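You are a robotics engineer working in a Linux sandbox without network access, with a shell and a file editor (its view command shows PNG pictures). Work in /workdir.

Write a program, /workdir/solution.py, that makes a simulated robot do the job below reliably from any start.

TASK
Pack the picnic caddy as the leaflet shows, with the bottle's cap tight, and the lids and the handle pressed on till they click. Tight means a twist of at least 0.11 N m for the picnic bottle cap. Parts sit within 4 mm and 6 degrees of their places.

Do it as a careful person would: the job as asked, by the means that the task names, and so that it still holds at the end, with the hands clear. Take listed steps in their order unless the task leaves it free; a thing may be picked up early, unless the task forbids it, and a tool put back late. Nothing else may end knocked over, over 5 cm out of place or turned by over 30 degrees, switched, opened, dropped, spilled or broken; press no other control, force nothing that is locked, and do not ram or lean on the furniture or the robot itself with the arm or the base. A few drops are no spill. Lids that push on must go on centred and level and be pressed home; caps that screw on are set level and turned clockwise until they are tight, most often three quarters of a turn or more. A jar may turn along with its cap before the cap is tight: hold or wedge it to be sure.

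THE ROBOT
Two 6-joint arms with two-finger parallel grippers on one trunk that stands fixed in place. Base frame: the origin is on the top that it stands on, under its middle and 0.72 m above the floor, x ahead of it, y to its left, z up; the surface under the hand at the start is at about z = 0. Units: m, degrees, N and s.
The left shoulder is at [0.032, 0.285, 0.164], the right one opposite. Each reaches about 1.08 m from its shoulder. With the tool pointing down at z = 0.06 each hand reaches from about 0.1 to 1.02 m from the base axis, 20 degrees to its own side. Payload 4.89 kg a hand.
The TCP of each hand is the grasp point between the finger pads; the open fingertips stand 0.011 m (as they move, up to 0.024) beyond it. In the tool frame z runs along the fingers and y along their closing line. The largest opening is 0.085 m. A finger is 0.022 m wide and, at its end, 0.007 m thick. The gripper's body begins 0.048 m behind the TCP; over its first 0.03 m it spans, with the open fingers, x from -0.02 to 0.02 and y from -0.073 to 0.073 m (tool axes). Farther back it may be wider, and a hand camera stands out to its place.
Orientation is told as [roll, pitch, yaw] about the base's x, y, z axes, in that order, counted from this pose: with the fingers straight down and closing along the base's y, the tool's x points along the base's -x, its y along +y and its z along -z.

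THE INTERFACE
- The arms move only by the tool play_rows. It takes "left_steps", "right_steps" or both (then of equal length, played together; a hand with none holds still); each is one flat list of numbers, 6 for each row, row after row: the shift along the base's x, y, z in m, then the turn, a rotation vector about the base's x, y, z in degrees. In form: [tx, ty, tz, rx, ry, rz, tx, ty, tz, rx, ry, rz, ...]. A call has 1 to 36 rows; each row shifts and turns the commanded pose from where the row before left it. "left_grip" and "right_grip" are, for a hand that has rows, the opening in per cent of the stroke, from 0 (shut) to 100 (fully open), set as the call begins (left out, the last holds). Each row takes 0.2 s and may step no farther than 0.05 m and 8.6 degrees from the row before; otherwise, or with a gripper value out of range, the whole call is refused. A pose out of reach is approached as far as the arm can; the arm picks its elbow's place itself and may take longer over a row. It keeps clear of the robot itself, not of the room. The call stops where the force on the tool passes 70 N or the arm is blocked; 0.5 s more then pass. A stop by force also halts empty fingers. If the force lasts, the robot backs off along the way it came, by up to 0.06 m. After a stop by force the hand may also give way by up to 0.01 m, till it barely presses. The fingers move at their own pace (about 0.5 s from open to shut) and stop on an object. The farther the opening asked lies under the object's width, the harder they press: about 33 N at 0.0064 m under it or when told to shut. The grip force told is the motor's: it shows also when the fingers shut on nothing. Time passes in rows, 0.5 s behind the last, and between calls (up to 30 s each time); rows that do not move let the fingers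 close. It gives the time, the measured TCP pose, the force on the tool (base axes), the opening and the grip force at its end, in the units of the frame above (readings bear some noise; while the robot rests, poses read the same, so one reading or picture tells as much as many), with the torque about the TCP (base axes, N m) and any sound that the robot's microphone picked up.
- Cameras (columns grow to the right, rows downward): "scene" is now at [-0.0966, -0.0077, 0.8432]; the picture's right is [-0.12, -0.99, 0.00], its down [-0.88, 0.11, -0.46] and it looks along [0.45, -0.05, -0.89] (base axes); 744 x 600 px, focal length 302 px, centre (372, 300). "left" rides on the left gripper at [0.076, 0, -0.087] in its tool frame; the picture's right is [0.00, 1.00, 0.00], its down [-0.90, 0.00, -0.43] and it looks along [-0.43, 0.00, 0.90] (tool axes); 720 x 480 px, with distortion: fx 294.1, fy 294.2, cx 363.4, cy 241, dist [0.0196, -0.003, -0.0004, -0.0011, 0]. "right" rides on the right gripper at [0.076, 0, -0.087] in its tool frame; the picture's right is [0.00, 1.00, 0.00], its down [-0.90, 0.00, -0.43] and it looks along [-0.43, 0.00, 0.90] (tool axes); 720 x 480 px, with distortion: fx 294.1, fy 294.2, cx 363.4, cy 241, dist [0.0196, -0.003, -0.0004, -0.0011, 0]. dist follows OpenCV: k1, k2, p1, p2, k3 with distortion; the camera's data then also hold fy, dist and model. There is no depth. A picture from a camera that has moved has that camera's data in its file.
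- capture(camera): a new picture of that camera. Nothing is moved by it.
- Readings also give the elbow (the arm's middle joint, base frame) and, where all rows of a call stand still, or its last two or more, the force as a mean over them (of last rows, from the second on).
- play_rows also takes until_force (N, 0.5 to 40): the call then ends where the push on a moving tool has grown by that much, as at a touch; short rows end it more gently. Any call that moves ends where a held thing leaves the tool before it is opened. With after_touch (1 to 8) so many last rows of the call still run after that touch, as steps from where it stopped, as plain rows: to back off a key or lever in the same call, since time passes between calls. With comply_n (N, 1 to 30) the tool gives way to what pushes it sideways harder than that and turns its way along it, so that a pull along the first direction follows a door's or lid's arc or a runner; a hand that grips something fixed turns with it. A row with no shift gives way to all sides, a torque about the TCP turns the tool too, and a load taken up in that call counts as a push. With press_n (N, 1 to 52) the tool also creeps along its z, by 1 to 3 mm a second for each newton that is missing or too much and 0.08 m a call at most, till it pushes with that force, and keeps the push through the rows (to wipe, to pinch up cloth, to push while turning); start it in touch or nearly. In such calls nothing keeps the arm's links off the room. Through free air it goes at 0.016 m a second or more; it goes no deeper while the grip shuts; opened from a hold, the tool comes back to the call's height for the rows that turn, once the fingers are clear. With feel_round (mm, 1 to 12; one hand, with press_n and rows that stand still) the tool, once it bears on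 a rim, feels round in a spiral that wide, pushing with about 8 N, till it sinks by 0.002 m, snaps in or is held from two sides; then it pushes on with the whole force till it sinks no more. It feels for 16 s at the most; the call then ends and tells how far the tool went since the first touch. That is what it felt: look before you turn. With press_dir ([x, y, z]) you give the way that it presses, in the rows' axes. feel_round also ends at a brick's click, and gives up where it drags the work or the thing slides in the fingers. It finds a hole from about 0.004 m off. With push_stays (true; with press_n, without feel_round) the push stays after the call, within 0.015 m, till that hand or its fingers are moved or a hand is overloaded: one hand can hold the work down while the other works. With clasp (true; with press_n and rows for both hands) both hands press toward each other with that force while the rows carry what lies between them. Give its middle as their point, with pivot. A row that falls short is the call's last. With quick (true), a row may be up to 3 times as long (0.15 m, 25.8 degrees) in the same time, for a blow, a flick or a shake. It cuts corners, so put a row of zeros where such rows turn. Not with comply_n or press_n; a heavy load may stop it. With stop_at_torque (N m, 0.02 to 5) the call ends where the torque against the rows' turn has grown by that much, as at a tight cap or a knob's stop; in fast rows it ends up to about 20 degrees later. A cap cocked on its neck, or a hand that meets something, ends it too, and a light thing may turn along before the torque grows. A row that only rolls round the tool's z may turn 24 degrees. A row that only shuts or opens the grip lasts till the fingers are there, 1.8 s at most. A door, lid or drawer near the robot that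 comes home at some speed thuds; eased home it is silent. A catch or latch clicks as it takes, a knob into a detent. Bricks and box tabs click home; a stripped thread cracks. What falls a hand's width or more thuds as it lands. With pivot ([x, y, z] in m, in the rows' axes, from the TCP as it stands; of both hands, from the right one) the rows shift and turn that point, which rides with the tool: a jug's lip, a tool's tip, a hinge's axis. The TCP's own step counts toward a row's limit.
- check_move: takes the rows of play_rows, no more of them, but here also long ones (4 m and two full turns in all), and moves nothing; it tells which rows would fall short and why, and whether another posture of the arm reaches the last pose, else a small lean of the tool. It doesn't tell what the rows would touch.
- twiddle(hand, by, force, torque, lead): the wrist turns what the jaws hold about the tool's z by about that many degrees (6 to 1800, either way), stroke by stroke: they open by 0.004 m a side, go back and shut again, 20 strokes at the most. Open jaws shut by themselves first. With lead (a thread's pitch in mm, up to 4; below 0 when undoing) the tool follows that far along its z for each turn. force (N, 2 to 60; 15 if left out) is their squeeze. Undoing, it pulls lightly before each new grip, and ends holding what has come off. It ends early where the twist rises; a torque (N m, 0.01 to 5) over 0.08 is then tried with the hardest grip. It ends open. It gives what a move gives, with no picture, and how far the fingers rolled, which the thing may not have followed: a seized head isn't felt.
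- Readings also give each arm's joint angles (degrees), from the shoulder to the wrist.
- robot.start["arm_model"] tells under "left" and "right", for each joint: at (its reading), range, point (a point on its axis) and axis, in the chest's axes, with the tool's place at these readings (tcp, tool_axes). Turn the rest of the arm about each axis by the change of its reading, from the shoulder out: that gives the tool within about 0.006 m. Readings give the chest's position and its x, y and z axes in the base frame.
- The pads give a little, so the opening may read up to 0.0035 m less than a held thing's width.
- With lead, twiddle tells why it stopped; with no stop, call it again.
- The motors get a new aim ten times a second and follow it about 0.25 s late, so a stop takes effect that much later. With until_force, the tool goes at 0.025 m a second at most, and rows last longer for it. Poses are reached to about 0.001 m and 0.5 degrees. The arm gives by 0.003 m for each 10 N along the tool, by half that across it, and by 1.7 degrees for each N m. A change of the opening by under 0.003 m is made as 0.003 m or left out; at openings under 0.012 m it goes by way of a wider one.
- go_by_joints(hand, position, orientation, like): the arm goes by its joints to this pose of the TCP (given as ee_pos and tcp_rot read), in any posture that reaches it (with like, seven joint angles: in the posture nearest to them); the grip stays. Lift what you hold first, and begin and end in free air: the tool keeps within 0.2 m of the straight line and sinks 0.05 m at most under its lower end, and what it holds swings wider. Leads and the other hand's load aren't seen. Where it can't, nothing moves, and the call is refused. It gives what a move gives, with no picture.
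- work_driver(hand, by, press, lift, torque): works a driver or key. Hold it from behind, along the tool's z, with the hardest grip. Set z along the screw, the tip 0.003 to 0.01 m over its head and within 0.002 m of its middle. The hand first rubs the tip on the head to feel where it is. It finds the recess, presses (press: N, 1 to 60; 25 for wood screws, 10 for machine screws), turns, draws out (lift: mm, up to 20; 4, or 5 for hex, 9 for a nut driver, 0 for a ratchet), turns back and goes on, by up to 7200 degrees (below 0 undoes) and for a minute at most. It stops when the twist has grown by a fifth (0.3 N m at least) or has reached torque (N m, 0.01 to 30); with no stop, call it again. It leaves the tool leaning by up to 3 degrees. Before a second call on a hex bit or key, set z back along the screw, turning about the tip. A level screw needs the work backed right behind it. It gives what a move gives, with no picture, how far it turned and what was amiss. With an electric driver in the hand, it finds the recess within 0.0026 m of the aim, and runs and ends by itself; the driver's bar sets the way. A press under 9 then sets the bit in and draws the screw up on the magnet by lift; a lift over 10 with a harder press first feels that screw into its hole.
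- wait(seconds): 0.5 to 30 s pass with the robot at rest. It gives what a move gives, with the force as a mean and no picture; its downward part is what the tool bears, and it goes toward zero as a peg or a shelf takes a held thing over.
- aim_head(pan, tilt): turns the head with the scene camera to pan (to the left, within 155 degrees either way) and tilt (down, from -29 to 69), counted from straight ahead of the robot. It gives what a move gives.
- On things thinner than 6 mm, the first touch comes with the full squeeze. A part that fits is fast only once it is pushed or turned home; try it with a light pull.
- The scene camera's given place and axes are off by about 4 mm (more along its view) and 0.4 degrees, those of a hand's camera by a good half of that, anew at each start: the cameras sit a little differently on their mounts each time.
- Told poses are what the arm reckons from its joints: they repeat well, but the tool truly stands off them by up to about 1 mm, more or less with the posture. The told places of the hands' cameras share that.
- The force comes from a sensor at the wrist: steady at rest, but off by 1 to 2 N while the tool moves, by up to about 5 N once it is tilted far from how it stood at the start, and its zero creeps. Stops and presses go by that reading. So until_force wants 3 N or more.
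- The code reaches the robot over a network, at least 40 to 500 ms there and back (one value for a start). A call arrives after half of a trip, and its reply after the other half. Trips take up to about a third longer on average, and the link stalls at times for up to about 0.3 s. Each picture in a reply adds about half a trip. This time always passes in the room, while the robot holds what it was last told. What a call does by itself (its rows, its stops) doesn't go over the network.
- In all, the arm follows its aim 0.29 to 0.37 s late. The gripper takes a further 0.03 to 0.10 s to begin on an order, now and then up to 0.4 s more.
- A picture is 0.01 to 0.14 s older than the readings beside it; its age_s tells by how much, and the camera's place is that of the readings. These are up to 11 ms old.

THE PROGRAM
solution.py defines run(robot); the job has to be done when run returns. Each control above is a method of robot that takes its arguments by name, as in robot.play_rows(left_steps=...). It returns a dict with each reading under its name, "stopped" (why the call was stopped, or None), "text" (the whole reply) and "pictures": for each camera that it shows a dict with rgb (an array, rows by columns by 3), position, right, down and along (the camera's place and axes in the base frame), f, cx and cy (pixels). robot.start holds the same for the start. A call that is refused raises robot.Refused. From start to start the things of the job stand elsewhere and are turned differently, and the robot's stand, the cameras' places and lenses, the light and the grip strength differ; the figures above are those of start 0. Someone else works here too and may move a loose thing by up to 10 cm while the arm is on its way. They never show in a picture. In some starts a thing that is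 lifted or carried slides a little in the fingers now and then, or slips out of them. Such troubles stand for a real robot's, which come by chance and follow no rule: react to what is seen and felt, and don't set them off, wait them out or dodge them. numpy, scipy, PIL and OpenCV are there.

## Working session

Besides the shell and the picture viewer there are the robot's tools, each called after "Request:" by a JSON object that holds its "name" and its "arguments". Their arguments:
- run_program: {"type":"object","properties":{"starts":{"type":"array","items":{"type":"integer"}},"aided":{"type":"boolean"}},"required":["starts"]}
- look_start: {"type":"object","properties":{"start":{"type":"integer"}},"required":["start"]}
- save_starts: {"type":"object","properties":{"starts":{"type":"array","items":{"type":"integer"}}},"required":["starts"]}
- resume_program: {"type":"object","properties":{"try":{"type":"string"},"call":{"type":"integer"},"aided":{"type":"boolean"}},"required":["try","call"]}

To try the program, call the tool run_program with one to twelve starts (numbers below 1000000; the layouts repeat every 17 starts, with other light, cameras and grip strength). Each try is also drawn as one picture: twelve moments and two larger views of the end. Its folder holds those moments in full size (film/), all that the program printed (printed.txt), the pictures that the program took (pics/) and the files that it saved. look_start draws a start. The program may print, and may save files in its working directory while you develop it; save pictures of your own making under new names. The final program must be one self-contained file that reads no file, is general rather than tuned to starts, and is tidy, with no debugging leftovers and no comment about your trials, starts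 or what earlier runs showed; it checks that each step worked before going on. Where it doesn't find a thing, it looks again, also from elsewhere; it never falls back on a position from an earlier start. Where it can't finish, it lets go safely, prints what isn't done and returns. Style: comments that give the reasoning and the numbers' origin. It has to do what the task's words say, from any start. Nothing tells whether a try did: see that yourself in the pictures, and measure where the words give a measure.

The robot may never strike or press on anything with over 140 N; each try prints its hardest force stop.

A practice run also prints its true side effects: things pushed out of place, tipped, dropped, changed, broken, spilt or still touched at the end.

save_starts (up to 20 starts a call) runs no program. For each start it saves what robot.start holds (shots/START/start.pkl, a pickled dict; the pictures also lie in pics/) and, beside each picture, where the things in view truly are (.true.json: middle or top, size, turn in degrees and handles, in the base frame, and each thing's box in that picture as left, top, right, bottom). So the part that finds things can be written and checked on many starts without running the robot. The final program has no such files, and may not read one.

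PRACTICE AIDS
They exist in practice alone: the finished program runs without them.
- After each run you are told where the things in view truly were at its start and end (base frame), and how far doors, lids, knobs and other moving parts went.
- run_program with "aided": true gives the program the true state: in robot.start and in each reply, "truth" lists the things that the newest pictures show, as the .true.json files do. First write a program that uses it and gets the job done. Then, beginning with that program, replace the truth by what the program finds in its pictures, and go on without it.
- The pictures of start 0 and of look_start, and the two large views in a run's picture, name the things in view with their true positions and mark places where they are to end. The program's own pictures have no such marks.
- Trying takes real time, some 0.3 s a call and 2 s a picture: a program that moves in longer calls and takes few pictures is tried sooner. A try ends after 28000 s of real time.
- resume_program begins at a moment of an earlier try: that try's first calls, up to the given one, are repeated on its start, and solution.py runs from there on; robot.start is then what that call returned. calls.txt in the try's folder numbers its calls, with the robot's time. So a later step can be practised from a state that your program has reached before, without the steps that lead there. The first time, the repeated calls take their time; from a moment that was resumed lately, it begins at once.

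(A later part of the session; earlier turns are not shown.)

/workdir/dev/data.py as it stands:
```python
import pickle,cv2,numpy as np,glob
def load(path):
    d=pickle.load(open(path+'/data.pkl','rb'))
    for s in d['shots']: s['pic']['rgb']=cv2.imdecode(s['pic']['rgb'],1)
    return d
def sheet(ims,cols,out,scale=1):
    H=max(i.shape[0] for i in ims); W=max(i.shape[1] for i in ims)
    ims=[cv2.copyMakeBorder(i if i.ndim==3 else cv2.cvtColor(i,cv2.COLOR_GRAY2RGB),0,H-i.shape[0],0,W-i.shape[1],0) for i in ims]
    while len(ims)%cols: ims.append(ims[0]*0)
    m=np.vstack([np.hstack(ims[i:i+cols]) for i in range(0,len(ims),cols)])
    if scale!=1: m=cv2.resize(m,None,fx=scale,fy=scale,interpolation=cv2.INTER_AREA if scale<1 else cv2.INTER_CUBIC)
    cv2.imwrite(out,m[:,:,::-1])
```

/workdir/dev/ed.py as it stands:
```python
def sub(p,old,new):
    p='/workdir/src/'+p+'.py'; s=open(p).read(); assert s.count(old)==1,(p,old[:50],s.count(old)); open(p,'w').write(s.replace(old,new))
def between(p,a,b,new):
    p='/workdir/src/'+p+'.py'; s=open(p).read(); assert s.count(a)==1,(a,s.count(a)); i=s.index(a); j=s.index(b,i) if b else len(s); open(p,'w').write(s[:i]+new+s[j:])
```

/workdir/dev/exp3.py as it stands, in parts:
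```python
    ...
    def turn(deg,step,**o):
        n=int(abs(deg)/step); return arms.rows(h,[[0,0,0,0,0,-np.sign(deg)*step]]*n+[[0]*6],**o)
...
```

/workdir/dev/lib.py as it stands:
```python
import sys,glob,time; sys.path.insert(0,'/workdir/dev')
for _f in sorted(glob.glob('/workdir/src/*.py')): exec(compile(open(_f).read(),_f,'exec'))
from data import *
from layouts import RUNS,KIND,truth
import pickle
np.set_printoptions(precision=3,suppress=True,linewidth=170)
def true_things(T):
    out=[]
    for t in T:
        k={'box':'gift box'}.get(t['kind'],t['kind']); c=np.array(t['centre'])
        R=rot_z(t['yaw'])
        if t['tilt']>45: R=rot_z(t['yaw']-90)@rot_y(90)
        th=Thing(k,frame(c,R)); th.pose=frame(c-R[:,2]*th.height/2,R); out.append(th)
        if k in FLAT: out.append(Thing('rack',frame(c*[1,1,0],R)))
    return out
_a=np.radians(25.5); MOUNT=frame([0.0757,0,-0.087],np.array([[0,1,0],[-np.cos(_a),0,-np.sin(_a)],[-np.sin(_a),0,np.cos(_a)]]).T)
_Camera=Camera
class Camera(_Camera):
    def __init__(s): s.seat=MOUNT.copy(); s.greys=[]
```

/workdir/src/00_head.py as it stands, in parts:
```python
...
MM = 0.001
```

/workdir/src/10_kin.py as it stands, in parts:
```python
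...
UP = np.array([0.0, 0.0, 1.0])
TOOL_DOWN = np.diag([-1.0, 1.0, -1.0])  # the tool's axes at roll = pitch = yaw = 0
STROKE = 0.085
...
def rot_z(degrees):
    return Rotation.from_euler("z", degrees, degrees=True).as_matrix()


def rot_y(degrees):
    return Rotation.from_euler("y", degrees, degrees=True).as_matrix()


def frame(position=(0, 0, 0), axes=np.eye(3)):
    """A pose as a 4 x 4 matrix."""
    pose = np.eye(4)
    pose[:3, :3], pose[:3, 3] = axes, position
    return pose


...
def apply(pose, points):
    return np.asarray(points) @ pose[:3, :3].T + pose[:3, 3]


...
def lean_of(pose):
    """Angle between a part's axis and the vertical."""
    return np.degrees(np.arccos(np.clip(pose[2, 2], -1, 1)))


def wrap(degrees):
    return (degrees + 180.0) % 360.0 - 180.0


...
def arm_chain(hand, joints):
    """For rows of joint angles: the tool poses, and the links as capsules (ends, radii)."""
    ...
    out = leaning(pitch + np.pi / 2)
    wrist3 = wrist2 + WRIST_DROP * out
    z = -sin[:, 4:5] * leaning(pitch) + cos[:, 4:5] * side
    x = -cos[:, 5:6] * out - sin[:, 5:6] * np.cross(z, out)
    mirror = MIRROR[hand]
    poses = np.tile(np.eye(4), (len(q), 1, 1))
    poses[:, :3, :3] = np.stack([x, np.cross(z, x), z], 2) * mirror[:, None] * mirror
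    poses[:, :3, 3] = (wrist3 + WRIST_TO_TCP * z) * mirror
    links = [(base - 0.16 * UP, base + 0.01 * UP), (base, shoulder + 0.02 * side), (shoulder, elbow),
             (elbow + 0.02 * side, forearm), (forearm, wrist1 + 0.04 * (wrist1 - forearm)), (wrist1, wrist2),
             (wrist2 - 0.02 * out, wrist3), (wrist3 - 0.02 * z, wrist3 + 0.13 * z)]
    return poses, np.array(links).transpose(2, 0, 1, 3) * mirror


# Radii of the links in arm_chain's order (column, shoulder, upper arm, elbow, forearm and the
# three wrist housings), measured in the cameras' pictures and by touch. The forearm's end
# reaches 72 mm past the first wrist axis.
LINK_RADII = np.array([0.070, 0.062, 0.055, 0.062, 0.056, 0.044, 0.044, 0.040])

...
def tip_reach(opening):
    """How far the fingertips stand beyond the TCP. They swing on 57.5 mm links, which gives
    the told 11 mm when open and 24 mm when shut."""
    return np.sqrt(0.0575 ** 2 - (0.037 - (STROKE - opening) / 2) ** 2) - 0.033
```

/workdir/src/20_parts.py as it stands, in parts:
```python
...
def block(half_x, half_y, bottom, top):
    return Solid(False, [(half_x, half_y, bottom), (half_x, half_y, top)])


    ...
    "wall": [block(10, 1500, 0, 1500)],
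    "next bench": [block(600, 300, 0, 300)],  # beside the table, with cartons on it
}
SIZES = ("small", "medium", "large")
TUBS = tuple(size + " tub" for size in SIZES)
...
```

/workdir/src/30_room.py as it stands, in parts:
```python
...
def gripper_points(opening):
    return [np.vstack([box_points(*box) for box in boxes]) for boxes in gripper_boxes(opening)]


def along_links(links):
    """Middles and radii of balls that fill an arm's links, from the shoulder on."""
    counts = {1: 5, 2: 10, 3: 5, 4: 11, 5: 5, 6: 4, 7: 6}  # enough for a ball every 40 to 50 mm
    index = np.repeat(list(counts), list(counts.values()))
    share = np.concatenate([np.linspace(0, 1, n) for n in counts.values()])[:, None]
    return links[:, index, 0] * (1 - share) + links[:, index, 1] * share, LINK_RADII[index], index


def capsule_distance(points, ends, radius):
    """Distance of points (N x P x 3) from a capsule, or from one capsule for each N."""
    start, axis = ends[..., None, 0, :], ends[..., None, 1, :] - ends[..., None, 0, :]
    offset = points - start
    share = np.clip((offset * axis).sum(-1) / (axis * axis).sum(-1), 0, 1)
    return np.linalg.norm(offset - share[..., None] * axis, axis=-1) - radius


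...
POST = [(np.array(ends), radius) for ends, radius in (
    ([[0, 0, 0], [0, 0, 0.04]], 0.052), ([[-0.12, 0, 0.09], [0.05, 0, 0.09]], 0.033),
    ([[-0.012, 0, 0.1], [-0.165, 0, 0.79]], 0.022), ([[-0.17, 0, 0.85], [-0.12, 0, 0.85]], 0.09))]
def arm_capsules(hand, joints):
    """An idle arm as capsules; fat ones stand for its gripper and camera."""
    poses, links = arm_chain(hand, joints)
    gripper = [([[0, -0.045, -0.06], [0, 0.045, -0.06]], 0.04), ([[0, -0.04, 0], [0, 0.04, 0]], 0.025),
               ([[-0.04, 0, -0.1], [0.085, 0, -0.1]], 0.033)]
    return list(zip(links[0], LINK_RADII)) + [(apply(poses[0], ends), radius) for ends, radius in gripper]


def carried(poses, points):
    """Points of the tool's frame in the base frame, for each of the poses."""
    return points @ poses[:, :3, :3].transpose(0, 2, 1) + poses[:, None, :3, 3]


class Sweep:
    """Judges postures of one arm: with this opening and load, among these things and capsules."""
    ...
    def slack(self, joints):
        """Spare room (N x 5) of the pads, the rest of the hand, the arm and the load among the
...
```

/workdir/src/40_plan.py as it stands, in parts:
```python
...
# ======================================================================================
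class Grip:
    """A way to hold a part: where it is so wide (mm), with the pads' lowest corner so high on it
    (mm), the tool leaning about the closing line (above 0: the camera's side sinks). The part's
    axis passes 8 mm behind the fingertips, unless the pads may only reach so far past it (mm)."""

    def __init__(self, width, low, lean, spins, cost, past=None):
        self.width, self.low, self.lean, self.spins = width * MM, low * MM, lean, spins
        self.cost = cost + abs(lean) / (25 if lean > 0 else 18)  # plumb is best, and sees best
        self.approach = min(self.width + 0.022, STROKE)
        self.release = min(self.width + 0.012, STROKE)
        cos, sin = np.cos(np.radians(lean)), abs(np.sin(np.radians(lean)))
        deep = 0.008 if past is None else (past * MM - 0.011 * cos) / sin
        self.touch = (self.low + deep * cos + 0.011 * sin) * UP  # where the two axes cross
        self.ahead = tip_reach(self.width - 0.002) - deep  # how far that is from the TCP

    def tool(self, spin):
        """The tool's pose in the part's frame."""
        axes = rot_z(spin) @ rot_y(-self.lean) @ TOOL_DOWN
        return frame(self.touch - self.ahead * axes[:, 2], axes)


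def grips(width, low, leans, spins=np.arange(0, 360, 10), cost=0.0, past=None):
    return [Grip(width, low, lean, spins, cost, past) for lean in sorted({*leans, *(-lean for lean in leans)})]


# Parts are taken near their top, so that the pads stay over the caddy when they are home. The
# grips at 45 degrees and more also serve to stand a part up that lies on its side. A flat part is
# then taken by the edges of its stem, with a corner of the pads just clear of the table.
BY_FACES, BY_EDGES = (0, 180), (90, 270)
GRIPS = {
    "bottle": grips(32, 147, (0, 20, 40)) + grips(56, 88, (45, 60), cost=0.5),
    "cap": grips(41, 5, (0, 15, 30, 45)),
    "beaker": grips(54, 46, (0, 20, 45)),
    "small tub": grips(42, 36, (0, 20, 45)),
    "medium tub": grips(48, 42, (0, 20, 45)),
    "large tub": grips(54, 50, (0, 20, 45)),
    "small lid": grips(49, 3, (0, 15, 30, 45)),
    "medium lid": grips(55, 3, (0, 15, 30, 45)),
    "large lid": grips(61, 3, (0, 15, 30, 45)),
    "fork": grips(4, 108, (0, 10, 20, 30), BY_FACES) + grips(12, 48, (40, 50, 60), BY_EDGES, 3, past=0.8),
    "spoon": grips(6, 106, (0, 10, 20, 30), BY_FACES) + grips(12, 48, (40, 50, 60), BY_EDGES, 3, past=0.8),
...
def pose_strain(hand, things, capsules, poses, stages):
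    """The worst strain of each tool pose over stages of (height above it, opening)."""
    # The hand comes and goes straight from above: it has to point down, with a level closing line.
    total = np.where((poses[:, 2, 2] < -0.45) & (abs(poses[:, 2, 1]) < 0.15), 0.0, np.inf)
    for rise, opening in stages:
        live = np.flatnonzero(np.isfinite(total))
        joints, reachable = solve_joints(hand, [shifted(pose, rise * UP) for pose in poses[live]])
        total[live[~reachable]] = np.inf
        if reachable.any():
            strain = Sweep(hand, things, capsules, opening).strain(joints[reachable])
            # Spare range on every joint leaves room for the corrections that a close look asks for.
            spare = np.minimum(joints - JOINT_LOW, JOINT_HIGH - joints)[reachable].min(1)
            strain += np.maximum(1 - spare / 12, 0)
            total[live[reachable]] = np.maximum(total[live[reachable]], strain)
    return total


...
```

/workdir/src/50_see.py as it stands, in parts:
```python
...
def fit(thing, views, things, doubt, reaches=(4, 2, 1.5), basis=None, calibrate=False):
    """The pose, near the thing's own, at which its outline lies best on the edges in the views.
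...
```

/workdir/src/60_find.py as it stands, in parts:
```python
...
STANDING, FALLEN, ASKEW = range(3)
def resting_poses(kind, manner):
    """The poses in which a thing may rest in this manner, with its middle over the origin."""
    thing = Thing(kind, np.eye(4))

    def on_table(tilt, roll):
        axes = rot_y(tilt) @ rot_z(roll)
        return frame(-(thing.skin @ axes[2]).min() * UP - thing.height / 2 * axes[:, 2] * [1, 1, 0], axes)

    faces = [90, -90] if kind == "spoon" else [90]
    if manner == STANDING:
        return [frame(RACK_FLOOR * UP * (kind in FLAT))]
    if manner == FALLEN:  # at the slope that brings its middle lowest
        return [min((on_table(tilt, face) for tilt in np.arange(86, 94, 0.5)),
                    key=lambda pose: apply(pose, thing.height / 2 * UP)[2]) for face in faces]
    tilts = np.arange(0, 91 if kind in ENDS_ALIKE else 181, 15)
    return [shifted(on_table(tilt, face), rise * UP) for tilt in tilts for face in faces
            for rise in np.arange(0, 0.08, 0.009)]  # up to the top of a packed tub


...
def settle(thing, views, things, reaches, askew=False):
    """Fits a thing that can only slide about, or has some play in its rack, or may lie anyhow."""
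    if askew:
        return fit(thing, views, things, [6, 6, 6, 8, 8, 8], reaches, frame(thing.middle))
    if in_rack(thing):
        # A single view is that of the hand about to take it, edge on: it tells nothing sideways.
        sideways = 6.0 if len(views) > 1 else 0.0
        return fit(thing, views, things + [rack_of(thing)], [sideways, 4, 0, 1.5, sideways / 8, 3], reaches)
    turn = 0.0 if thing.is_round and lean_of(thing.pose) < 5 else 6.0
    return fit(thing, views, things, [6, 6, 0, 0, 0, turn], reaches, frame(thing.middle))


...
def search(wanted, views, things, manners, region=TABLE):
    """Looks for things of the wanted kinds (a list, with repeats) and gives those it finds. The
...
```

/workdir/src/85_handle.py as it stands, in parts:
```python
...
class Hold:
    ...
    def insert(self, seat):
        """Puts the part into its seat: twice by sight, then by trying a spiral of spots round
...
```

```bash
cd /workdir/dev && cat > t_self3.py <<'E'
from lib import *
import re
O=pickle.load(open('/workdir/runs/025_start0/self.pkl','rb'))
print(collections.Counter((re.search(r'\(row \d+: ([^;]*)',t) or [0,t[:30]])[1] for _,_,t in O))
pads,body=gripper_points(0.054)
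def gaps(J,JL):
    poses,links=arm_chain('right',J); balls,radii,index=along_links(links)
    G={}; parts={'pads':(carried(poses,pads),0),'body':(carried(poses,body[(body[:,0]<0.06)&(body[:,0]>-0.025)]),0),'cam':(carried(poses,body[(body[:,0]>0.06)]),0),'box':(carried(poses,body[(body[:,0]<-0.025)]),0)}
    for i in (4,5,6,7): parts[f'L{i}']=(balls[:,index==i],LINK_RADII[i])
    obs={f'own{l}':(links[:,l],LINK_RADII[l]) for l in (0,1,2,4)}
    for i,c in enumerate(POST): obs[f'post{i}']=c
    for i,c in enumerate(arm_capsules('left',JL)): obs[f'oth{i}']=c
    for a,(P,r) in parts.items():
        for b,c in obs.items():
            if b.startswith('own') and (a=='L4' or (a=='L5' and b in('own2','own4')) or (a in('L6','L7') and b=='own4')): continue
            G[a,b]=(capsule_distance(P,*c)-r).min(1)
    return G
free=collections.defaultdict(list); hits=[]
for path,JL,t in O:
    m=re.search(r'\(row (\d+): ([^;]*)',t); G=gaps(path,JL); k=int(m[1])-1 if m else 36
    for key,g in G.items():
        if k>0: free[key].append(g[:k].min())
    if m and 'meet' in m[2]: hits.append((m[2],{key:g[k] for key,g in G.items()},{key:g[max(k-1,0)] for key,g in G.items()}))
F={k:np.sort(v)[min(2,len(v)-1)] for k,v in free.items()}
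print('least free gap (3rd smallest):'); 
for b in sorted({k[1] for k in F}): print(f'{b:6s}',' '.join(f'{a}:{F[a,b]*1000:.0f}' for a in ('pads','body','cam','box','L4','L5','L6','L7') if (a,b) in F and F[a,b]<0.06))
C=collections.defaultdict(list)
for why,g,g0 in hits:
    key=min(g,key=lambda k:g[k]-min(F[k],0.03)); C[key].append(g[key]*1000)
for k,v in sorted(C.items(),key=lambda kv:kv[0][::-1]): print(k,len(v),np.percentile(v,[0,25,50,75,100]).round(0))
pickle.dump(hits,open('/tmp/hits.pkl','wb'))
E
python t_self3.py
```

```text
Counter({'every row is in reach': 550, "the arm would meet the robot's body": 212, 'the arm would meet the other arm': 138})
least free gap (3rd smallest):
oth0   
oth1   pads:23 body:6 cam:16 box:19 L7:33
oth10  pads:14 body:-27 cam:-24 box:-22 L4:46 L5:55 L6:-19 L7:-41
oth2   pads:14 body:4 cam:6 box:33 L5:21 L6:7 L7:11
oth3   body:28 cam:20 box:33 L5:45 L6:18 L7:17
oth4   cam:20 L6:46 L7:41
oth5   body:47 cam:26 box:31 L6:1 L7:-2
oth6   body:44 cam:11 box:30 L6:-3 L7:-4
oth7   pads:44 body:4 cam:23 box:2 L5:57 L6:3 L7:-5
oth8   pads:-5 body:-37 cam:-6 box:-38 L5:10 L6:-11 L7:-56
oth9   pads:-16 body:-23 cam:-9 box:-19 L5:30 L6:5 L7:-29
own0   pads:8 body:2 cam:16 L5:26 L7:56
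own1   pads:6 body:-3 cam:-3 box:21 L5:42 L6:28 L7:39
own2   pads:12 body:17 cam:12 box:29 L6:20 L7:53
own4   body:2 cam:-21 box:-1
post0  pads:23 body:34 cam:18
post1  pads:1 body:-1 cam:-16 box:46 L6:55 L7:43
post2  pads:0 body:-7 cam:-8 box:2 L4:22 L5:3 L6:-3 L7:-1
post3  L5:42 L6:38 L7:36
('L6', 'oth1') 1 [22. 22. 22. 22. 22.]
('body', 'oth1') 3 [-6. -4. -1.  2.  5.]
('box', 'oth1') 1 [5. 5. 5. 5. 5.]
('cam', 'oth1') 2 [ 1.  4.  6.  8. 11.]
('pads', 'oth1') 4 [ 3. 12. 16. 18. 21.]
('L6', 'oth10') 9 [-35. -34. -17.  -7.   2.]
('L7', 'oth2') 7 [-32.  -4.   8.  21.  30.]
('body', 'oth2') 7 [-28.   1.   2.   4.   9.]
('box', 'oth2') 3 [28. 31. 34. 45. 56.]
('cam', 'oth2') 4 [-27. -11.  -5.  -0.  14.]
('pads', 'oth2') 2 [ 9. 12. 15. 18. 21.]
('L6', 'oth3') 5 [-8. -5. -5. 21. 23.]
('L7', 'oth3') 8 [-0.  6. 14. 23. 35.]
('body', 'oth3') 3 [-7.  6. 18. 21. 24.]
('box', 'oth3') 4 [22. 25. 26. 27. 31.]
('cam', 'oth3') 2 [ 8. 12. 15. 19. 23.]
('L6', 'oth5') 4 [-13. -12. -11.  -9.  -8.]
('L7', 'oth5') 7 [-15. -12.  -5.  -5.   3.]
('L6', 'oth6') 1 [-16. -16. -16. -16. -16.]
('L7', 'oth6') 13 [-21. -14.  -9.  -2.   3.]
('body', 'oth6') 1 [16. 16. 16. 16. 16.]
('L6', 'oth7') 11 [-26. -18. -13. -10.  15.]
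('L7', 'oth7') 1 [-23. -23. -23. -23. -23.]
('cam', 'oth7') 1 [-16. -16. -16. -16. -16.]
('L5', 'oth8') 3 [-20. -19. -18. -14. -11.]
('L6', 'oth8') 17 [-36. -18. -12.  -7.   1.]
('box', 'oth8') 1 [-36. -36. -36. -36. -36.]
('cam', 'oth8') 2 [-18. -14. -10.  -7.  -3.]
('L6', 'oth9') 5 [-15.  -5.   1.   8.  12.]
('L7', 'oth9') 3 [-39. -32. -24. -23. -22.]
('body', 'oth9') 1 [-5. -5. -5. -5. -5.]
('box', 'oth9') 2 [-20. -20. -20. -19. -19.]
('cam', 'oth9') 1 [-11. -11. -11. -11. -11.]
('L5', 'own0') 3 [28. 29. 29. 31. 33.]
('body', 'own0') 5 [-1.  1.  1.  4. 13.]
('cam', 'own0') 4 [ 7.  9. 12. 16. 19.]
('pads', 'own0') 10 [ 4.  9. 20. 25. 31.]
('L6', 'own1') 1 [27. 27. 27. 27. 27.]
('body', 'own1') 2 [-5. -5. -5. -5. -5.]
('cam', 'own1') 4 [-12.  -9.  -6.  -2.   1.]
('pads', 'own1') 36 [ 4. 13. 16. 20. 25.]
('L6', 'own2') 1 [22. 22. 22. 22. 22.]
('body', 'own2') 39 [15. 20. 21. 25. 41.]
('box', 'own2') 3 [22. 24. 25. 26. 26.]
('cam', 'own2') 12 [ 7.  8. 11. 17. 47.]
('pads', 'own2') 14 [13. 18. 20. 22. 24.]
('body', 'own4') 2 [ 1. 19. 37. 56. 74.]
('cam', 'own4') 2 [-9.  2. 13. 24. 35.]
('cam', 'post0') 2 [3. 4. 4. 5. 5.]
('box', 'post1') 1 [10. 10. 10. 10. 10.]
('pads', 'post1') 1 [-32. -32. -32. -32. -32.]
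('L4', 'post2') 5 [ 15.  18.  19.  21. 100.]
('L5', 'post2') 2 [-7. -7. -7. -7. -7.]
('L6', 'post2') 4 [-30. -19. -10.  -5.  -2.]
('L7', 'post2') 26 [-32. -17.  -7.  -5.   4.]
('body', 'post2') 16 [-17. -11.  -9.  -8.  -6.]
('box', 'post2') 3 [-11.  -9.  -7.  -6.  -5.]
('cam', 'post2') 6 [-16. -12. -11. -10.  -9.]
('pads', 'post2') 7 [-8. -6. -3. -2.  2.]
```

```bash
cd /workdir/dev && cat > t_self4.py <<'E'
from lib import *
import re,lib
O=pickle.load(open('/workdir/runs/025_start0/self.pkl','rb'))
base=LINK_RADII.copy(); post=list(POST)
for name,R,pr in [('now',base,0.022),('a',[.076,.066,.072,.068,.06,.044,.044,.04],0.026),('b',[.08,.07,.076,.072,.062,.046,.046,.04],0.03),('c',[.076,.07,.076,.07,.056,.044,.044,.04],0.022)]:
    LINK_RADII[:]=R; POST[2]=(post[2][0],pr); miss=[];lost=0;nfree=0
    for path,JL,t in O:
        m=re.search(r'\(row (\d+): ([^;]*)',t); s=Sweep('right',[],POST+arm_capsules('left',JL),0.054); sl=s.slack(path)[:,4]
        if m:
            k=int(m[1])-1
            if sl[:k+1].min()>0: miss.append((round(sl[k]*1000),m[2][-4:]))
        else: nfree+=1; lost+=sl.min()<0
    print(name,len(miss),sorted(miss)[::-1][:25],'lost',lost,nfree)
E
python t_self4.py
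```

```text
now 110 [(25, ' arm'), (24, 'body'), (23, ' arm'), (21, 'body'), (19, 'body'), (19, ' arm'), (18, 'body'), (17, 'body'), (17, ' arm'), (17, ' arm'), (16, ' arm'), (15, 'body'), (15, 'body'), (15, 'body'), (15, 'body'), (15, ' arm'), (14, 'body'), (14, ' arm'), (13, 'body'), (13, 'body'), (13, 'body'), (13, 'body'), (13, ' arm'), (12, 'body'), (12, 'body')] lost 263 550
a 38 [(18, 'body'), (17, ' arm'), (15, 'body'), (14, ' arm'), (13, 'body'), (12, 'body'), (11, 'body'), (11, ' arm'), (11, ' arm'), (9, 'body'), (8, ' arm'), (7, 'body'), (7, 'body'), (6, 'body'), (5, 'body'), (4, 'body'), (4, 'body'), (4, ' arm'), (3, 'body'), (3, 'body'), (3, 'body'), (3, 'body'), (3, 'body'), (3, 'body'), (3, ' arm')] lost 346 550
b 17 [(14, 'body'), (13, ' arm'), (11, 'body'), (9, 'body'), (8, 'body'), (8, ' arm'), (7, ' arm'), (7, ' arm'), (5, 'body'), (4, ' arm'), (3, 'body'), (3, 'body'), (2, 'body'), (1, 'body'), (0, 'body'), (0, 'body'), (0, ' arm')] lost 395 550
c 21 [(18, 'body'), (15, 'body'), (15, ' arm'), (13, 'body'), (10, ' arm'), (9, 'body'), (9, ' arm'), (8, 'body'), (7, 'body'), (7, ' arm'), (6, ' arm'), (5, 'body'), (3, 'body'), (3, 'body'), (2, 'body'), (2, ' arm'), (1, 'body'), (1, 'body'), (1, ' arm'), (1, ' arm'), (0, 'body')] lost 320 550
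```

```bash
cd /workdir && cat dev/ed.py && python - <<'E'
import sys; sys.path.insert(0,'dev')
from ed import *
sub('10_kin','(base, shoulder + 0.02 * side)','(base, shoulder + 0.012 * side)')
sub('10_kin','''# three wrist housings), measured in the cameras' pictures and by touch. The forearm's end
# reaches 72 mm past the first wrist axis.
LINK_RADII = np.array([0.070, 0.062, 0.055, 0.062, 0.056, 0.044, 0.044, 0.040])''','''# three wrist housings), measured by touch and by where check_move draws the line. The two long
# links are solid some 20 mm farther out than they look, and the forearm past its end as well.
LINK_RADII = np.array([0.076, 0.070, 0.076, 0.070, 0.056, 0.044, 0.044, 0.040])''')
E
export OMP_NUM_THREADS=1 OPENBLAS_NUM_THREADS=1; cd dev; (python t_plan.py 0 1 2 3 4 5 6 7 8 > /tmp/p1 2>&1 &  python t_plan.py 9 10 11 12 13 14 15 16 > /tmp/p2 2>&1; wait); cat /tmp/p1 /tmp/p2
```

```text
def sub(p,old,new):
    p='/workdir/src/'+p+'.py'; s=open(p).read(); assert s.count(old)==1,(p,old[:50],s.count(old)); open(p,'w').write(s.replace(old,new))
def between(p,a,b,new):
    p='/workdir/src/'+p+'.py'; s=open(p).read(); assert s.count(a)==1,(a,s.count(a)); i=s.index(a); j=s.index(b,i) if b else len(s); open(p,'w').write(s[:i]+new+s[j:])
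0 11s bbot:l0/1.3 ccap:l0/2.0 turn:l0/3.0 bbea:r0/1.0 bbea:r0/1.1 sspo:r0/0.8 ffor:r0/1.2 stub:l0/2.3 mtub:r0/1.6 ltub:r0/1.4 slid:l15/2.2 mlid:l0/1.9 llid:r15/2.5 hhan:r10/1.2
1 10s bbot:r0/1.0 ccap:l0/2.6 turn:r0/2.9 bbea:r0/1.0 bbea:r-45/3.6 sspo:r0/0.7 ffor:r0/0.9 stub:r0/2.1 mtub:r0/1.4 ltub:l0/1.5 slid:r0/2.4 mlid:r0/1.7 llid:r0/1.7 hhan:r10/1.2
2 13s bbot:r0/1.2 ccap:l15/2.6 turn:r0/3.1 bbea:l0/1.0 bbea:r0/1.0 sspo:r0/0.8 ffor:r0/1.2 stub:r0/2.2 mtub:l0/1.2 ltub:l0/1.2 slid:l0/2.2 mlid:r0/2.3 llid:r0/2.0 hhan:r10/1.3
3 13s bbot:r0/0.9 ccap:l0/1.9 turn:r0/2.8 bbea:l0/1.2 bbea:r20/1.7 sspo:r0/1.1 ffor:r10/1.5 stub:l0/2.3 mtub:l0/1.3 ltub:l0/1.5 slid:l0/2.2 mlid:r0/2.2 llid:r0/2.0 hhan:r10/1.2
4 11s bbot:l0/0.9 ccap:l0/1.5 turn:l0/2.5 bbea:l0/0.9 bbea:l0/1.0 sspo:l0/1.1 ffor:l0/1.2 stub:l20/2.3 mtub:l0/1.1 ltub:l0/1.2 slid:l15/2.5 mlid:r15/3.0 llid:l30/3.1 hhan:l10/1.4
5 13s bbot:r0/1.0 ccap:l0/2.0 turn:r0/2.8 bbea:r0/1.1 bbea:r0/1.1 sspo:r0/0.8 ffor:r0/1.0 stub:r0/2.2 mtub:r0/1.4 ltub:r0/1.6 slid:r0/2.4 mlid:r0/1.5 llid:r0/1.6 hhan:r10/1.1
6 12s bbot:r0/0.9 ccap:r0/1.7 turn:r0/2.9 bbea:r0/1.0 bbea:l0/1.1 sspo:r0/0.9 ffor:r0/1.0 stub:r0/2.5 mtub:r0/1.8 ltub:l0/1.4 slid:l0/2.4 mlid:l0/1.9 llid:l0/2.0 hhan:r10/1.3
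7 12s bbot:r0/1.0 ccap:r0/2.0 turn:r0/2.9 bbea:l0/1.0 bbea:r20/1.5 sspo:r0/0.8 ffor:r0/1.0 stub:l0/2.3 mtub:l0/1.3 ltub:r0/1.6 slid:l0/2.1 mlid:r0/2.2 llid:r0/1.8 hhan:r10/1.2
8 11s bbot:r0/0.9 ccap:r0/2.1 turn:r0/2.8 bbea:l0/1.1 bbea:r45/3.3 sspo:r0/0.7 ffor:r0/1.1 stub:r0/2.3 mtub:r0/1.5 ltub:r0/1.5 slid:l0/2.1 mlid:l0/1.9 llid:l0/1.7 hhan:r10/1.1
9 12s bbot:r0/1.1 ccap:l0/1.7 turn:l0/2.7 bbea:r0/1.0 bbea:l0/1.1 sspo:r0/0.9 ffor:r0/1.1 stub:l20/2.5 mtub:l0/1.4 ltub:r0/1.5 slid:l0/2.0 mlid:r15/2.6 llid:l0/1.8 hhan:r10/1.3
10 12s bbot:r0/1.1 ccap:r0/1.8 turn:l0/3.0 bbea:r0/1.0 bbea:l0/1.1 sspo:r0/1.1 ffor:r10/1.5 stub:l0/2.2 mtub:l0/1.4 ltub:r0/1.4 slid:l0/2.0 mlid:r0/1.9 llid:r0/1.9 hhan:r10/1.2
11 16s bbot:l0/0.9 ccap:l0/1.9 turn:r0/2.9 bbea:l0/1.1 bbea:r0/1.2 sspo:l0/1.5 ffor:l0/1.7 stub:l0/2.3 mtub:l0/1.5 ltub:r0/1.6 slid:l0/2.2 mlid:l0/1.9 llid:r0/1.9 hhan:r10/1.2
12 13s bbot:r40/2.4 ccap:r0/1.6 turn:r0/2.7 bbea:r0/0.9 bbea:r20/1.6 sspo:r0/0.8 ffor:r0/0.9 stub:r20/2.5 mtub:l0/1.6 ltub:r0/1.5 slid:r0/2.4 mlid:r0/2.2 llid:r0/2.0 hhan:r10/1.2
13 11s bbot:r60/4.0 ccap:l0/2.1 turn:r0/3.1 bbea:l0/1.0 bbea:r0/1.1 sspo:l0/1.4 ffor:l0/1.8 stub:r0/2.3 mtub:l0/1.1 ltub:l20/1.5 slid:l15/2.2 mlid:l0/2.0 llid:r15/2.7 hhan:r10/1.2
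14 12s bbot:r0/0.9 ccap:r15/2.1 turn:r0/2.7 bbea:l0/1.1 bbea:r0/1.0 sspo:r0/0.9 ffor:r0/0.9 stub:r0/2.3 mtub:r0/1.2 ltub:r0/1.5 slid:r0/2.0 mlid:r0/2.0 llid:r0/2.3 hhan:r10/1.3
15 12s bbot:r0/0.9 ccap:r0/1.6 turn:r0/2.6 bbea:r0/1.0 bbea:r0/1.0 sspo:r0/0.7 ffor:r0/1.0 stub:l0/2.5 mtub:l0/1.3 ltub:l0/1.3 slid:r0/2.3 mlid:l0/1.8 llid:r15/2.7 hhan:r10/1.1
16 12s bbot:r0/0.8 ccap:r0/1.7 turn:r0/2.5 bbea:l0/1.3 bbea:r0/1.2 sspo:l0/1.9 ffor:l-10/3.1 stub:r0/2.3 mtub:r0/1.5 ltub:r0/1.3 slid:r0/2.2 mlid:r0/1.9 llid:r0/1.6 hhan:r20/1.5
```

```bash
cd /workdir && grep -l "SETBACK" runs/0{19,20,21,22,23,24}*/log.txt | while read f; do echo "$f: $(grep SETBACK $f | cut -c9-60 | uniq | head -4 | paste -sd';')"; done; grep -B8 -A32 "SETBACK" runs/024_start53/log.txt | grep -v "off \[" | cut -c1-150 | head -50
```

```text
runs/019_start2/log.txt: the large tub is not where it was;there is no way to carry the large lid to its place
runs/019_start3/log.txt: the beaker is not where it was;the large tub is not where it was;there is no way to carry the large lid to its place
runs/019_start7/log.txt: the handle does not go into its place
runs/020_start0/log.txt: the cap is not tight yet
runs/020_start14/log.txt: the cap is not where it was;there is no way to take the cap;the right arm was stopped on its way: out of reach;the bottle is not where it was
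runs/020_start7/log.txt: the large tub is not where it was
runs/024_start52/log.txt: there is no way to carry the beaker to its place
runs/024_start53/log.txt: the beaker is not where it was
#157 t=347 play_ l n=25  p=[294.1 362.  700.3] F=[ 0.8  0.4 -1. ] T=[-0.05  0.13  0.  ] w=66.0/0   
#158 t=348 play_ r n=2 {'right_grip': 100.0} p=[ 293.6 -362.7  700.2] F=[0.7 0.  0. ] T=[0.01 0.1  0.  ] w=85.3/0   
   plan right lean 0 cost 1.04
#160 t=354 play_ r n=22  p=[ 558.6 -291.2  122. ] F=[0.3 0.3 0.1] T=[-0.04  0.04 -0.01] w=85.3/0   
#161 capture right shot38
     fit beaker d=[ 2.15 -0.85  0.  ] r=[0. 0. 0.] share=0.10 n=106 
SETBACK the beaker is not where it was
== pack the beaker
#162 t=355 play_ r n=2 {'right_grip': 100.0} p=[ 558.6 -291.2  121.8] F=[ 0.2 -0.2  0.1] T=[ 0.04  0.02 -0.01] w=85.3/0   
#163 t=357 play_ r n=6  p=[ 558.6 -291.5  176.9] F=[ 0.5  0.1 -0.3] T=[-0.01  0.08 -0.01] w=85.3/0   
#165 t=359 play_ r n=5  p=[ 558.8 -291.5  250.3] F=[ 0.2  0.3 -0.4] T=[-0.04  0.03  0.  ] w=85.3/0   
#166 capture right shot39
#168 t=364 play_ r n=21  p=[ 559.2 -291.8  299.9] F=[ 0.3  0.1 -0.5] T=[ 0.    0.04 -0.01] w=85.3/0   
#169 capture right shot40
#171 t=369 play_ r n=21  p=[ 558.6 -291.7  250.3] F=[0.9 0.1 0.2] T=[-0.01  0.12  0.01] w=85.3/0   
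#172 capture right shot41
#173 t=372 play_ r n=2 {'right_grip': 100.0} p=[ 558.6 -291.7  250.3] F=[0.9 0.  0.4] T=[0.01 0.13 0.01] w=85.3/0   
   plan right lean 0 cost 1.08
#175 t=379 play_ r n=32  p=[ 603.4 -315.2  121.2] F=[ 0.9 -0.5  0.4] T=[0.1  0.12 0.  ] w=85.3/0   
#176 capture right shot42
     fit beaker d=[-0.07 -0.73  0.  ] r=[0. 0. 0.] share=0.91 n=104 
#177 t=380 play_ r n=3  p=[ 603.4 -315.9  106.7] F=[ 0.8 -0.1  0.4] T=[0.01 0.11 0.  ] w=85.3/0   
#178 capture right shot43
     fit beaker d=[-0.12  0.06  0.  ] r=[0. 0. 0.] share=0.92 n=104 
#179 t=383 play_ r n=9 {'until_force': 6, 'right_grip': 89.412} p=[ 603.3 -315.8   66.6] F=[0.6 0.5 0.2] T=[-0.05  0.09  0.  ] w=76.5/0   
#180 t=385 play_ r n=2 {'right_grip': 54.118} p=[ 603.3 -315.8   67.1] F=[0.7 0.1 0.9] T=[-0.01  0.11  0.  ] w=53.5/32   
#181 t=387 play_ r n=8  p=[ 603.4 -315.9  122.2] F=[0.6 0.  0.1] T=[0.01 0.09 0.  ] w=53.5/32   
#183 t=392 play_ r n=21  p=[285.9 -29.8 195.7] F=[ 0.4 -0.1  0.1] T=[0.02 0.07 0.02] w=53.5/32   
#184 capture right shot44
     fit beaker d=[-0.19 -0.1  -0.12] r=[ 0.01 -0.03 -0.  ] share=0.79 n=76 
grep: runs/022*/log.txt: No such file or directory
```

```bash
cd /workdir && cp -r src /tmp/src_ctx7
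python - <<'E'
import sys; sys.path.insert(0,'dev')
from ed import *
sub('10_kin','''def wrap(degrees):''','''def is_level(pose):
    """Whether a part stands on one of its ends."""
    return not 5 < lean_of(pose) < 175


def wrap(degrees):''')
sub('20_parts','''    "next bench": [block(600, 300, 0, 300)],  # beside the table, with cartons on it
''','''    "next bench": [block(600, 300, 0, 300)],  # beside the table, with cartons on it
    "shroud": [block(220, 180, -500, 176)],  # all that a caddy may fill after it was moved by 10 cm
''')
between('40_plan','class Grip:','HOVER =','''class Grip:
    """A way to hold a part: where it is so wide (mm), with the pads' foremost corner so high on it
    (mm), the tool leaning about the closing line (above 0: the camera's side sinks). The part's
    axis passes 8 mm behind the fingertips, unless the pads may only reach so far past it (mm)."""

    def __init__(self, width, level, lean, spins, cost, past=None):
        self.width, self.lean, self.spins, self.past = width * MM, lean, spins, past
        self.cost = cost + abs(lean) / (25 if lean > 0 else 18)  # plumb is best, and sees best
        self.approach = min(self.width + 0.022, STROKE)
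        self.release = min(self.width + 0.012, STROKE)
        cos, sin = np.cos(np.radians(lean)), abs(np.sin(np.radians(lean)))
        deep = 0.008 if past is None else (past * MM - 0.011 * cos) / sin
        self.touch = (level * MM + deep * cos + np.copysign(0.011 * sin, cos)) * UP  # where the two axes cross
        self.ahead = tip_reach(self.width - 0.002) - deep  # how far that is from the TCP

    def tool(self, spin):
        """The tool's pose in the part's frame."""
        axes = rot_z(spin) @ rot_y(-self.lean) @ TOOL_DOWN
        return frame(self.touch - self.ahead * axes[:, 2], axes)


def grips(width, level, leans, spins=np.arange(0, 360, 10), cost=0.0, past=None):
    return [Grip(width, level, lean, spins, cost, past) for lean in sorted({*leans, *(-lean for lean in leans)})]


def round_grips(width, level, leans, height, foot_width=None):
    """Besides the grips from the top, one across the middle and one from the foot's end."""
    return (grips(width, level, leans) + grips(width, height / 2 - 11, (90,))
            + grips(foot_width or width, height - level, (135,)))


# Parts are taken near their top, so that the pads stay over the caddy when they are home. Grips
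# that lean by 40 degrees or more also serve to turn a part that has fallen over by a quarter
# turn. A flat part is then taken by the edges of its stem, with the pads just clear of the table.
BY_FACES, BY_EDGES = (0, 180), (90, 270)
GRIPS = {
    "bottle": grips(32, 147, (0, 20, 40)) + grips(56, 88, (30, 45, 60, 90), cost=0.5),
    "cap": round_grips(41, 5, (0, 15, 30, 45), 20.5),
    "beaker": round_grips(54, 46, (0, 20, 32, 45, 60), 67, foot_width=47),
    "small tub": round_grips(42, 36, (0, 20, 32, 45, 60), 49.5),
    "medium tub": round_grips(48, 42, (0, 20, 32, 45, 60), 59.5),
    "large tub": round_grips(54, 50, (0, 20, 32, 45, 60), 69.5),
    "small lid": round_grips(49, 3, (0, 15, 30, 45), 13),
    "medium lid": round_grips(55, 3, (0, 15, 30, 45), 13),
    "large lid": round_grips(61, 3, (0, 15, 30, 45), 13),
    "fork": grips(4, 108, (0, 10, 20, 30), BY_FACES) + grips(12, 48, (40, 50, 60, 90), BY_EDGES, 3, past=0.8),
    "spoon": grips(6, 106, (0, 10, 20, 30), BY_FACES) + grips(12, 48, (40, 50, 60, 90), BY_EDGES, 3, past=0.8),
    "handle": grips(11.5, 184, (0, 10, 20, 30), BY_FACES) + grips(28, 105, (40, 50, 60, 90), BY_EDGES, 3, past=5),
}
''')
sub('40_plan','''        live = np.flatnonzero(np.isfinite(total))
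''','''        live = np.flatnonzero(np.isfinite(total))
        if len(live) == 0:
            break
''')
sub('60_find','''    faces = [90, -90] if kind == "spoon" else [90]
''','''    faces = [90, -90] if kind == "spoon" else [-90]  # the others look the same with their back up
''')
sub('60_find','''    if manner == FALLEN:  # at the slope that brings its middle lowest
        return [min((on_table(tilt, face) for tilt in np.arange(86, 94, 0.5)),
                    key=lambda pose: apply(pose, thing.height / 2 * UP)[2]) for face in faces]
''','''    if manner == FALLEN:  # at the slope that brings its middle lowest; a beaker may also stand on its rim
        lying = [min((on_table(tilt, face) for tilt in np.arange(86, 94, 0.5)),
                     key=lambda pose: apply(pose, thing.height / 2 * UP)[2]) for face in faces]
        return [on_table(180, 0)] * (kind == "beaker") + lying
''')
sub('60_find','''    if askew:
        return fit(thing, views, things, [6, 6, 6, 8, 8, 8], reaches, frame(thing.middle))
''','''    if askew:
        pose, share, count = fit(thing, views, things, [6, 6, 6, 8, 8, 8], reaches, frame(thing.middle))
        if is_level(pose):  # then it stands on something flat, and is quite level
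            pose[:3, :3] = Rotation.align_vectors(np.sign(pose[2, 2]) * UP, pose[:3, 2])[0].as_matrix() @ pose[:3, :3]
        return pose, share, count
''')
sub('60_find','''thing.is_round and lean_of(thing.pose) < 5 else''','''thing.is_round and is_level(thing.pose) else''')
E
cd dev; python - <<'E'
from lib import *
for k in ('handle','fork','spoon','beaker','bottle','small lid'):
    for r in resting_poses(k,FALLEN): print(k,r[:3,1].round(2),r[:3,3]*1000,lean_of(r).round(1))
E
```

```text
handle [-0.03  0.   -1.  ] [-100.189    0.      13.04 ] 92.0
fork [-0.01  0.   -1.  ] [-67.997   0.      3.093] 90.5
spoon [-0.01  0.    1.  ] [-68.497   0.      2.645] 89.5
spoon [-0.01  0.   -1.  ] [-68.497   0.      3.07 ] 90.5
beaker [0. 1. 0.] [-0.  0. 67.] 180.0
beaker [ 0.  0. -1.] [-33.5   0.   27.2] 90.0
bottle [ 0.  0. -1.] [-83.    0.   27.9] 90.0
small lid [ 0.  0. -1.] [-6.5  0.  24.2] 90.0
```

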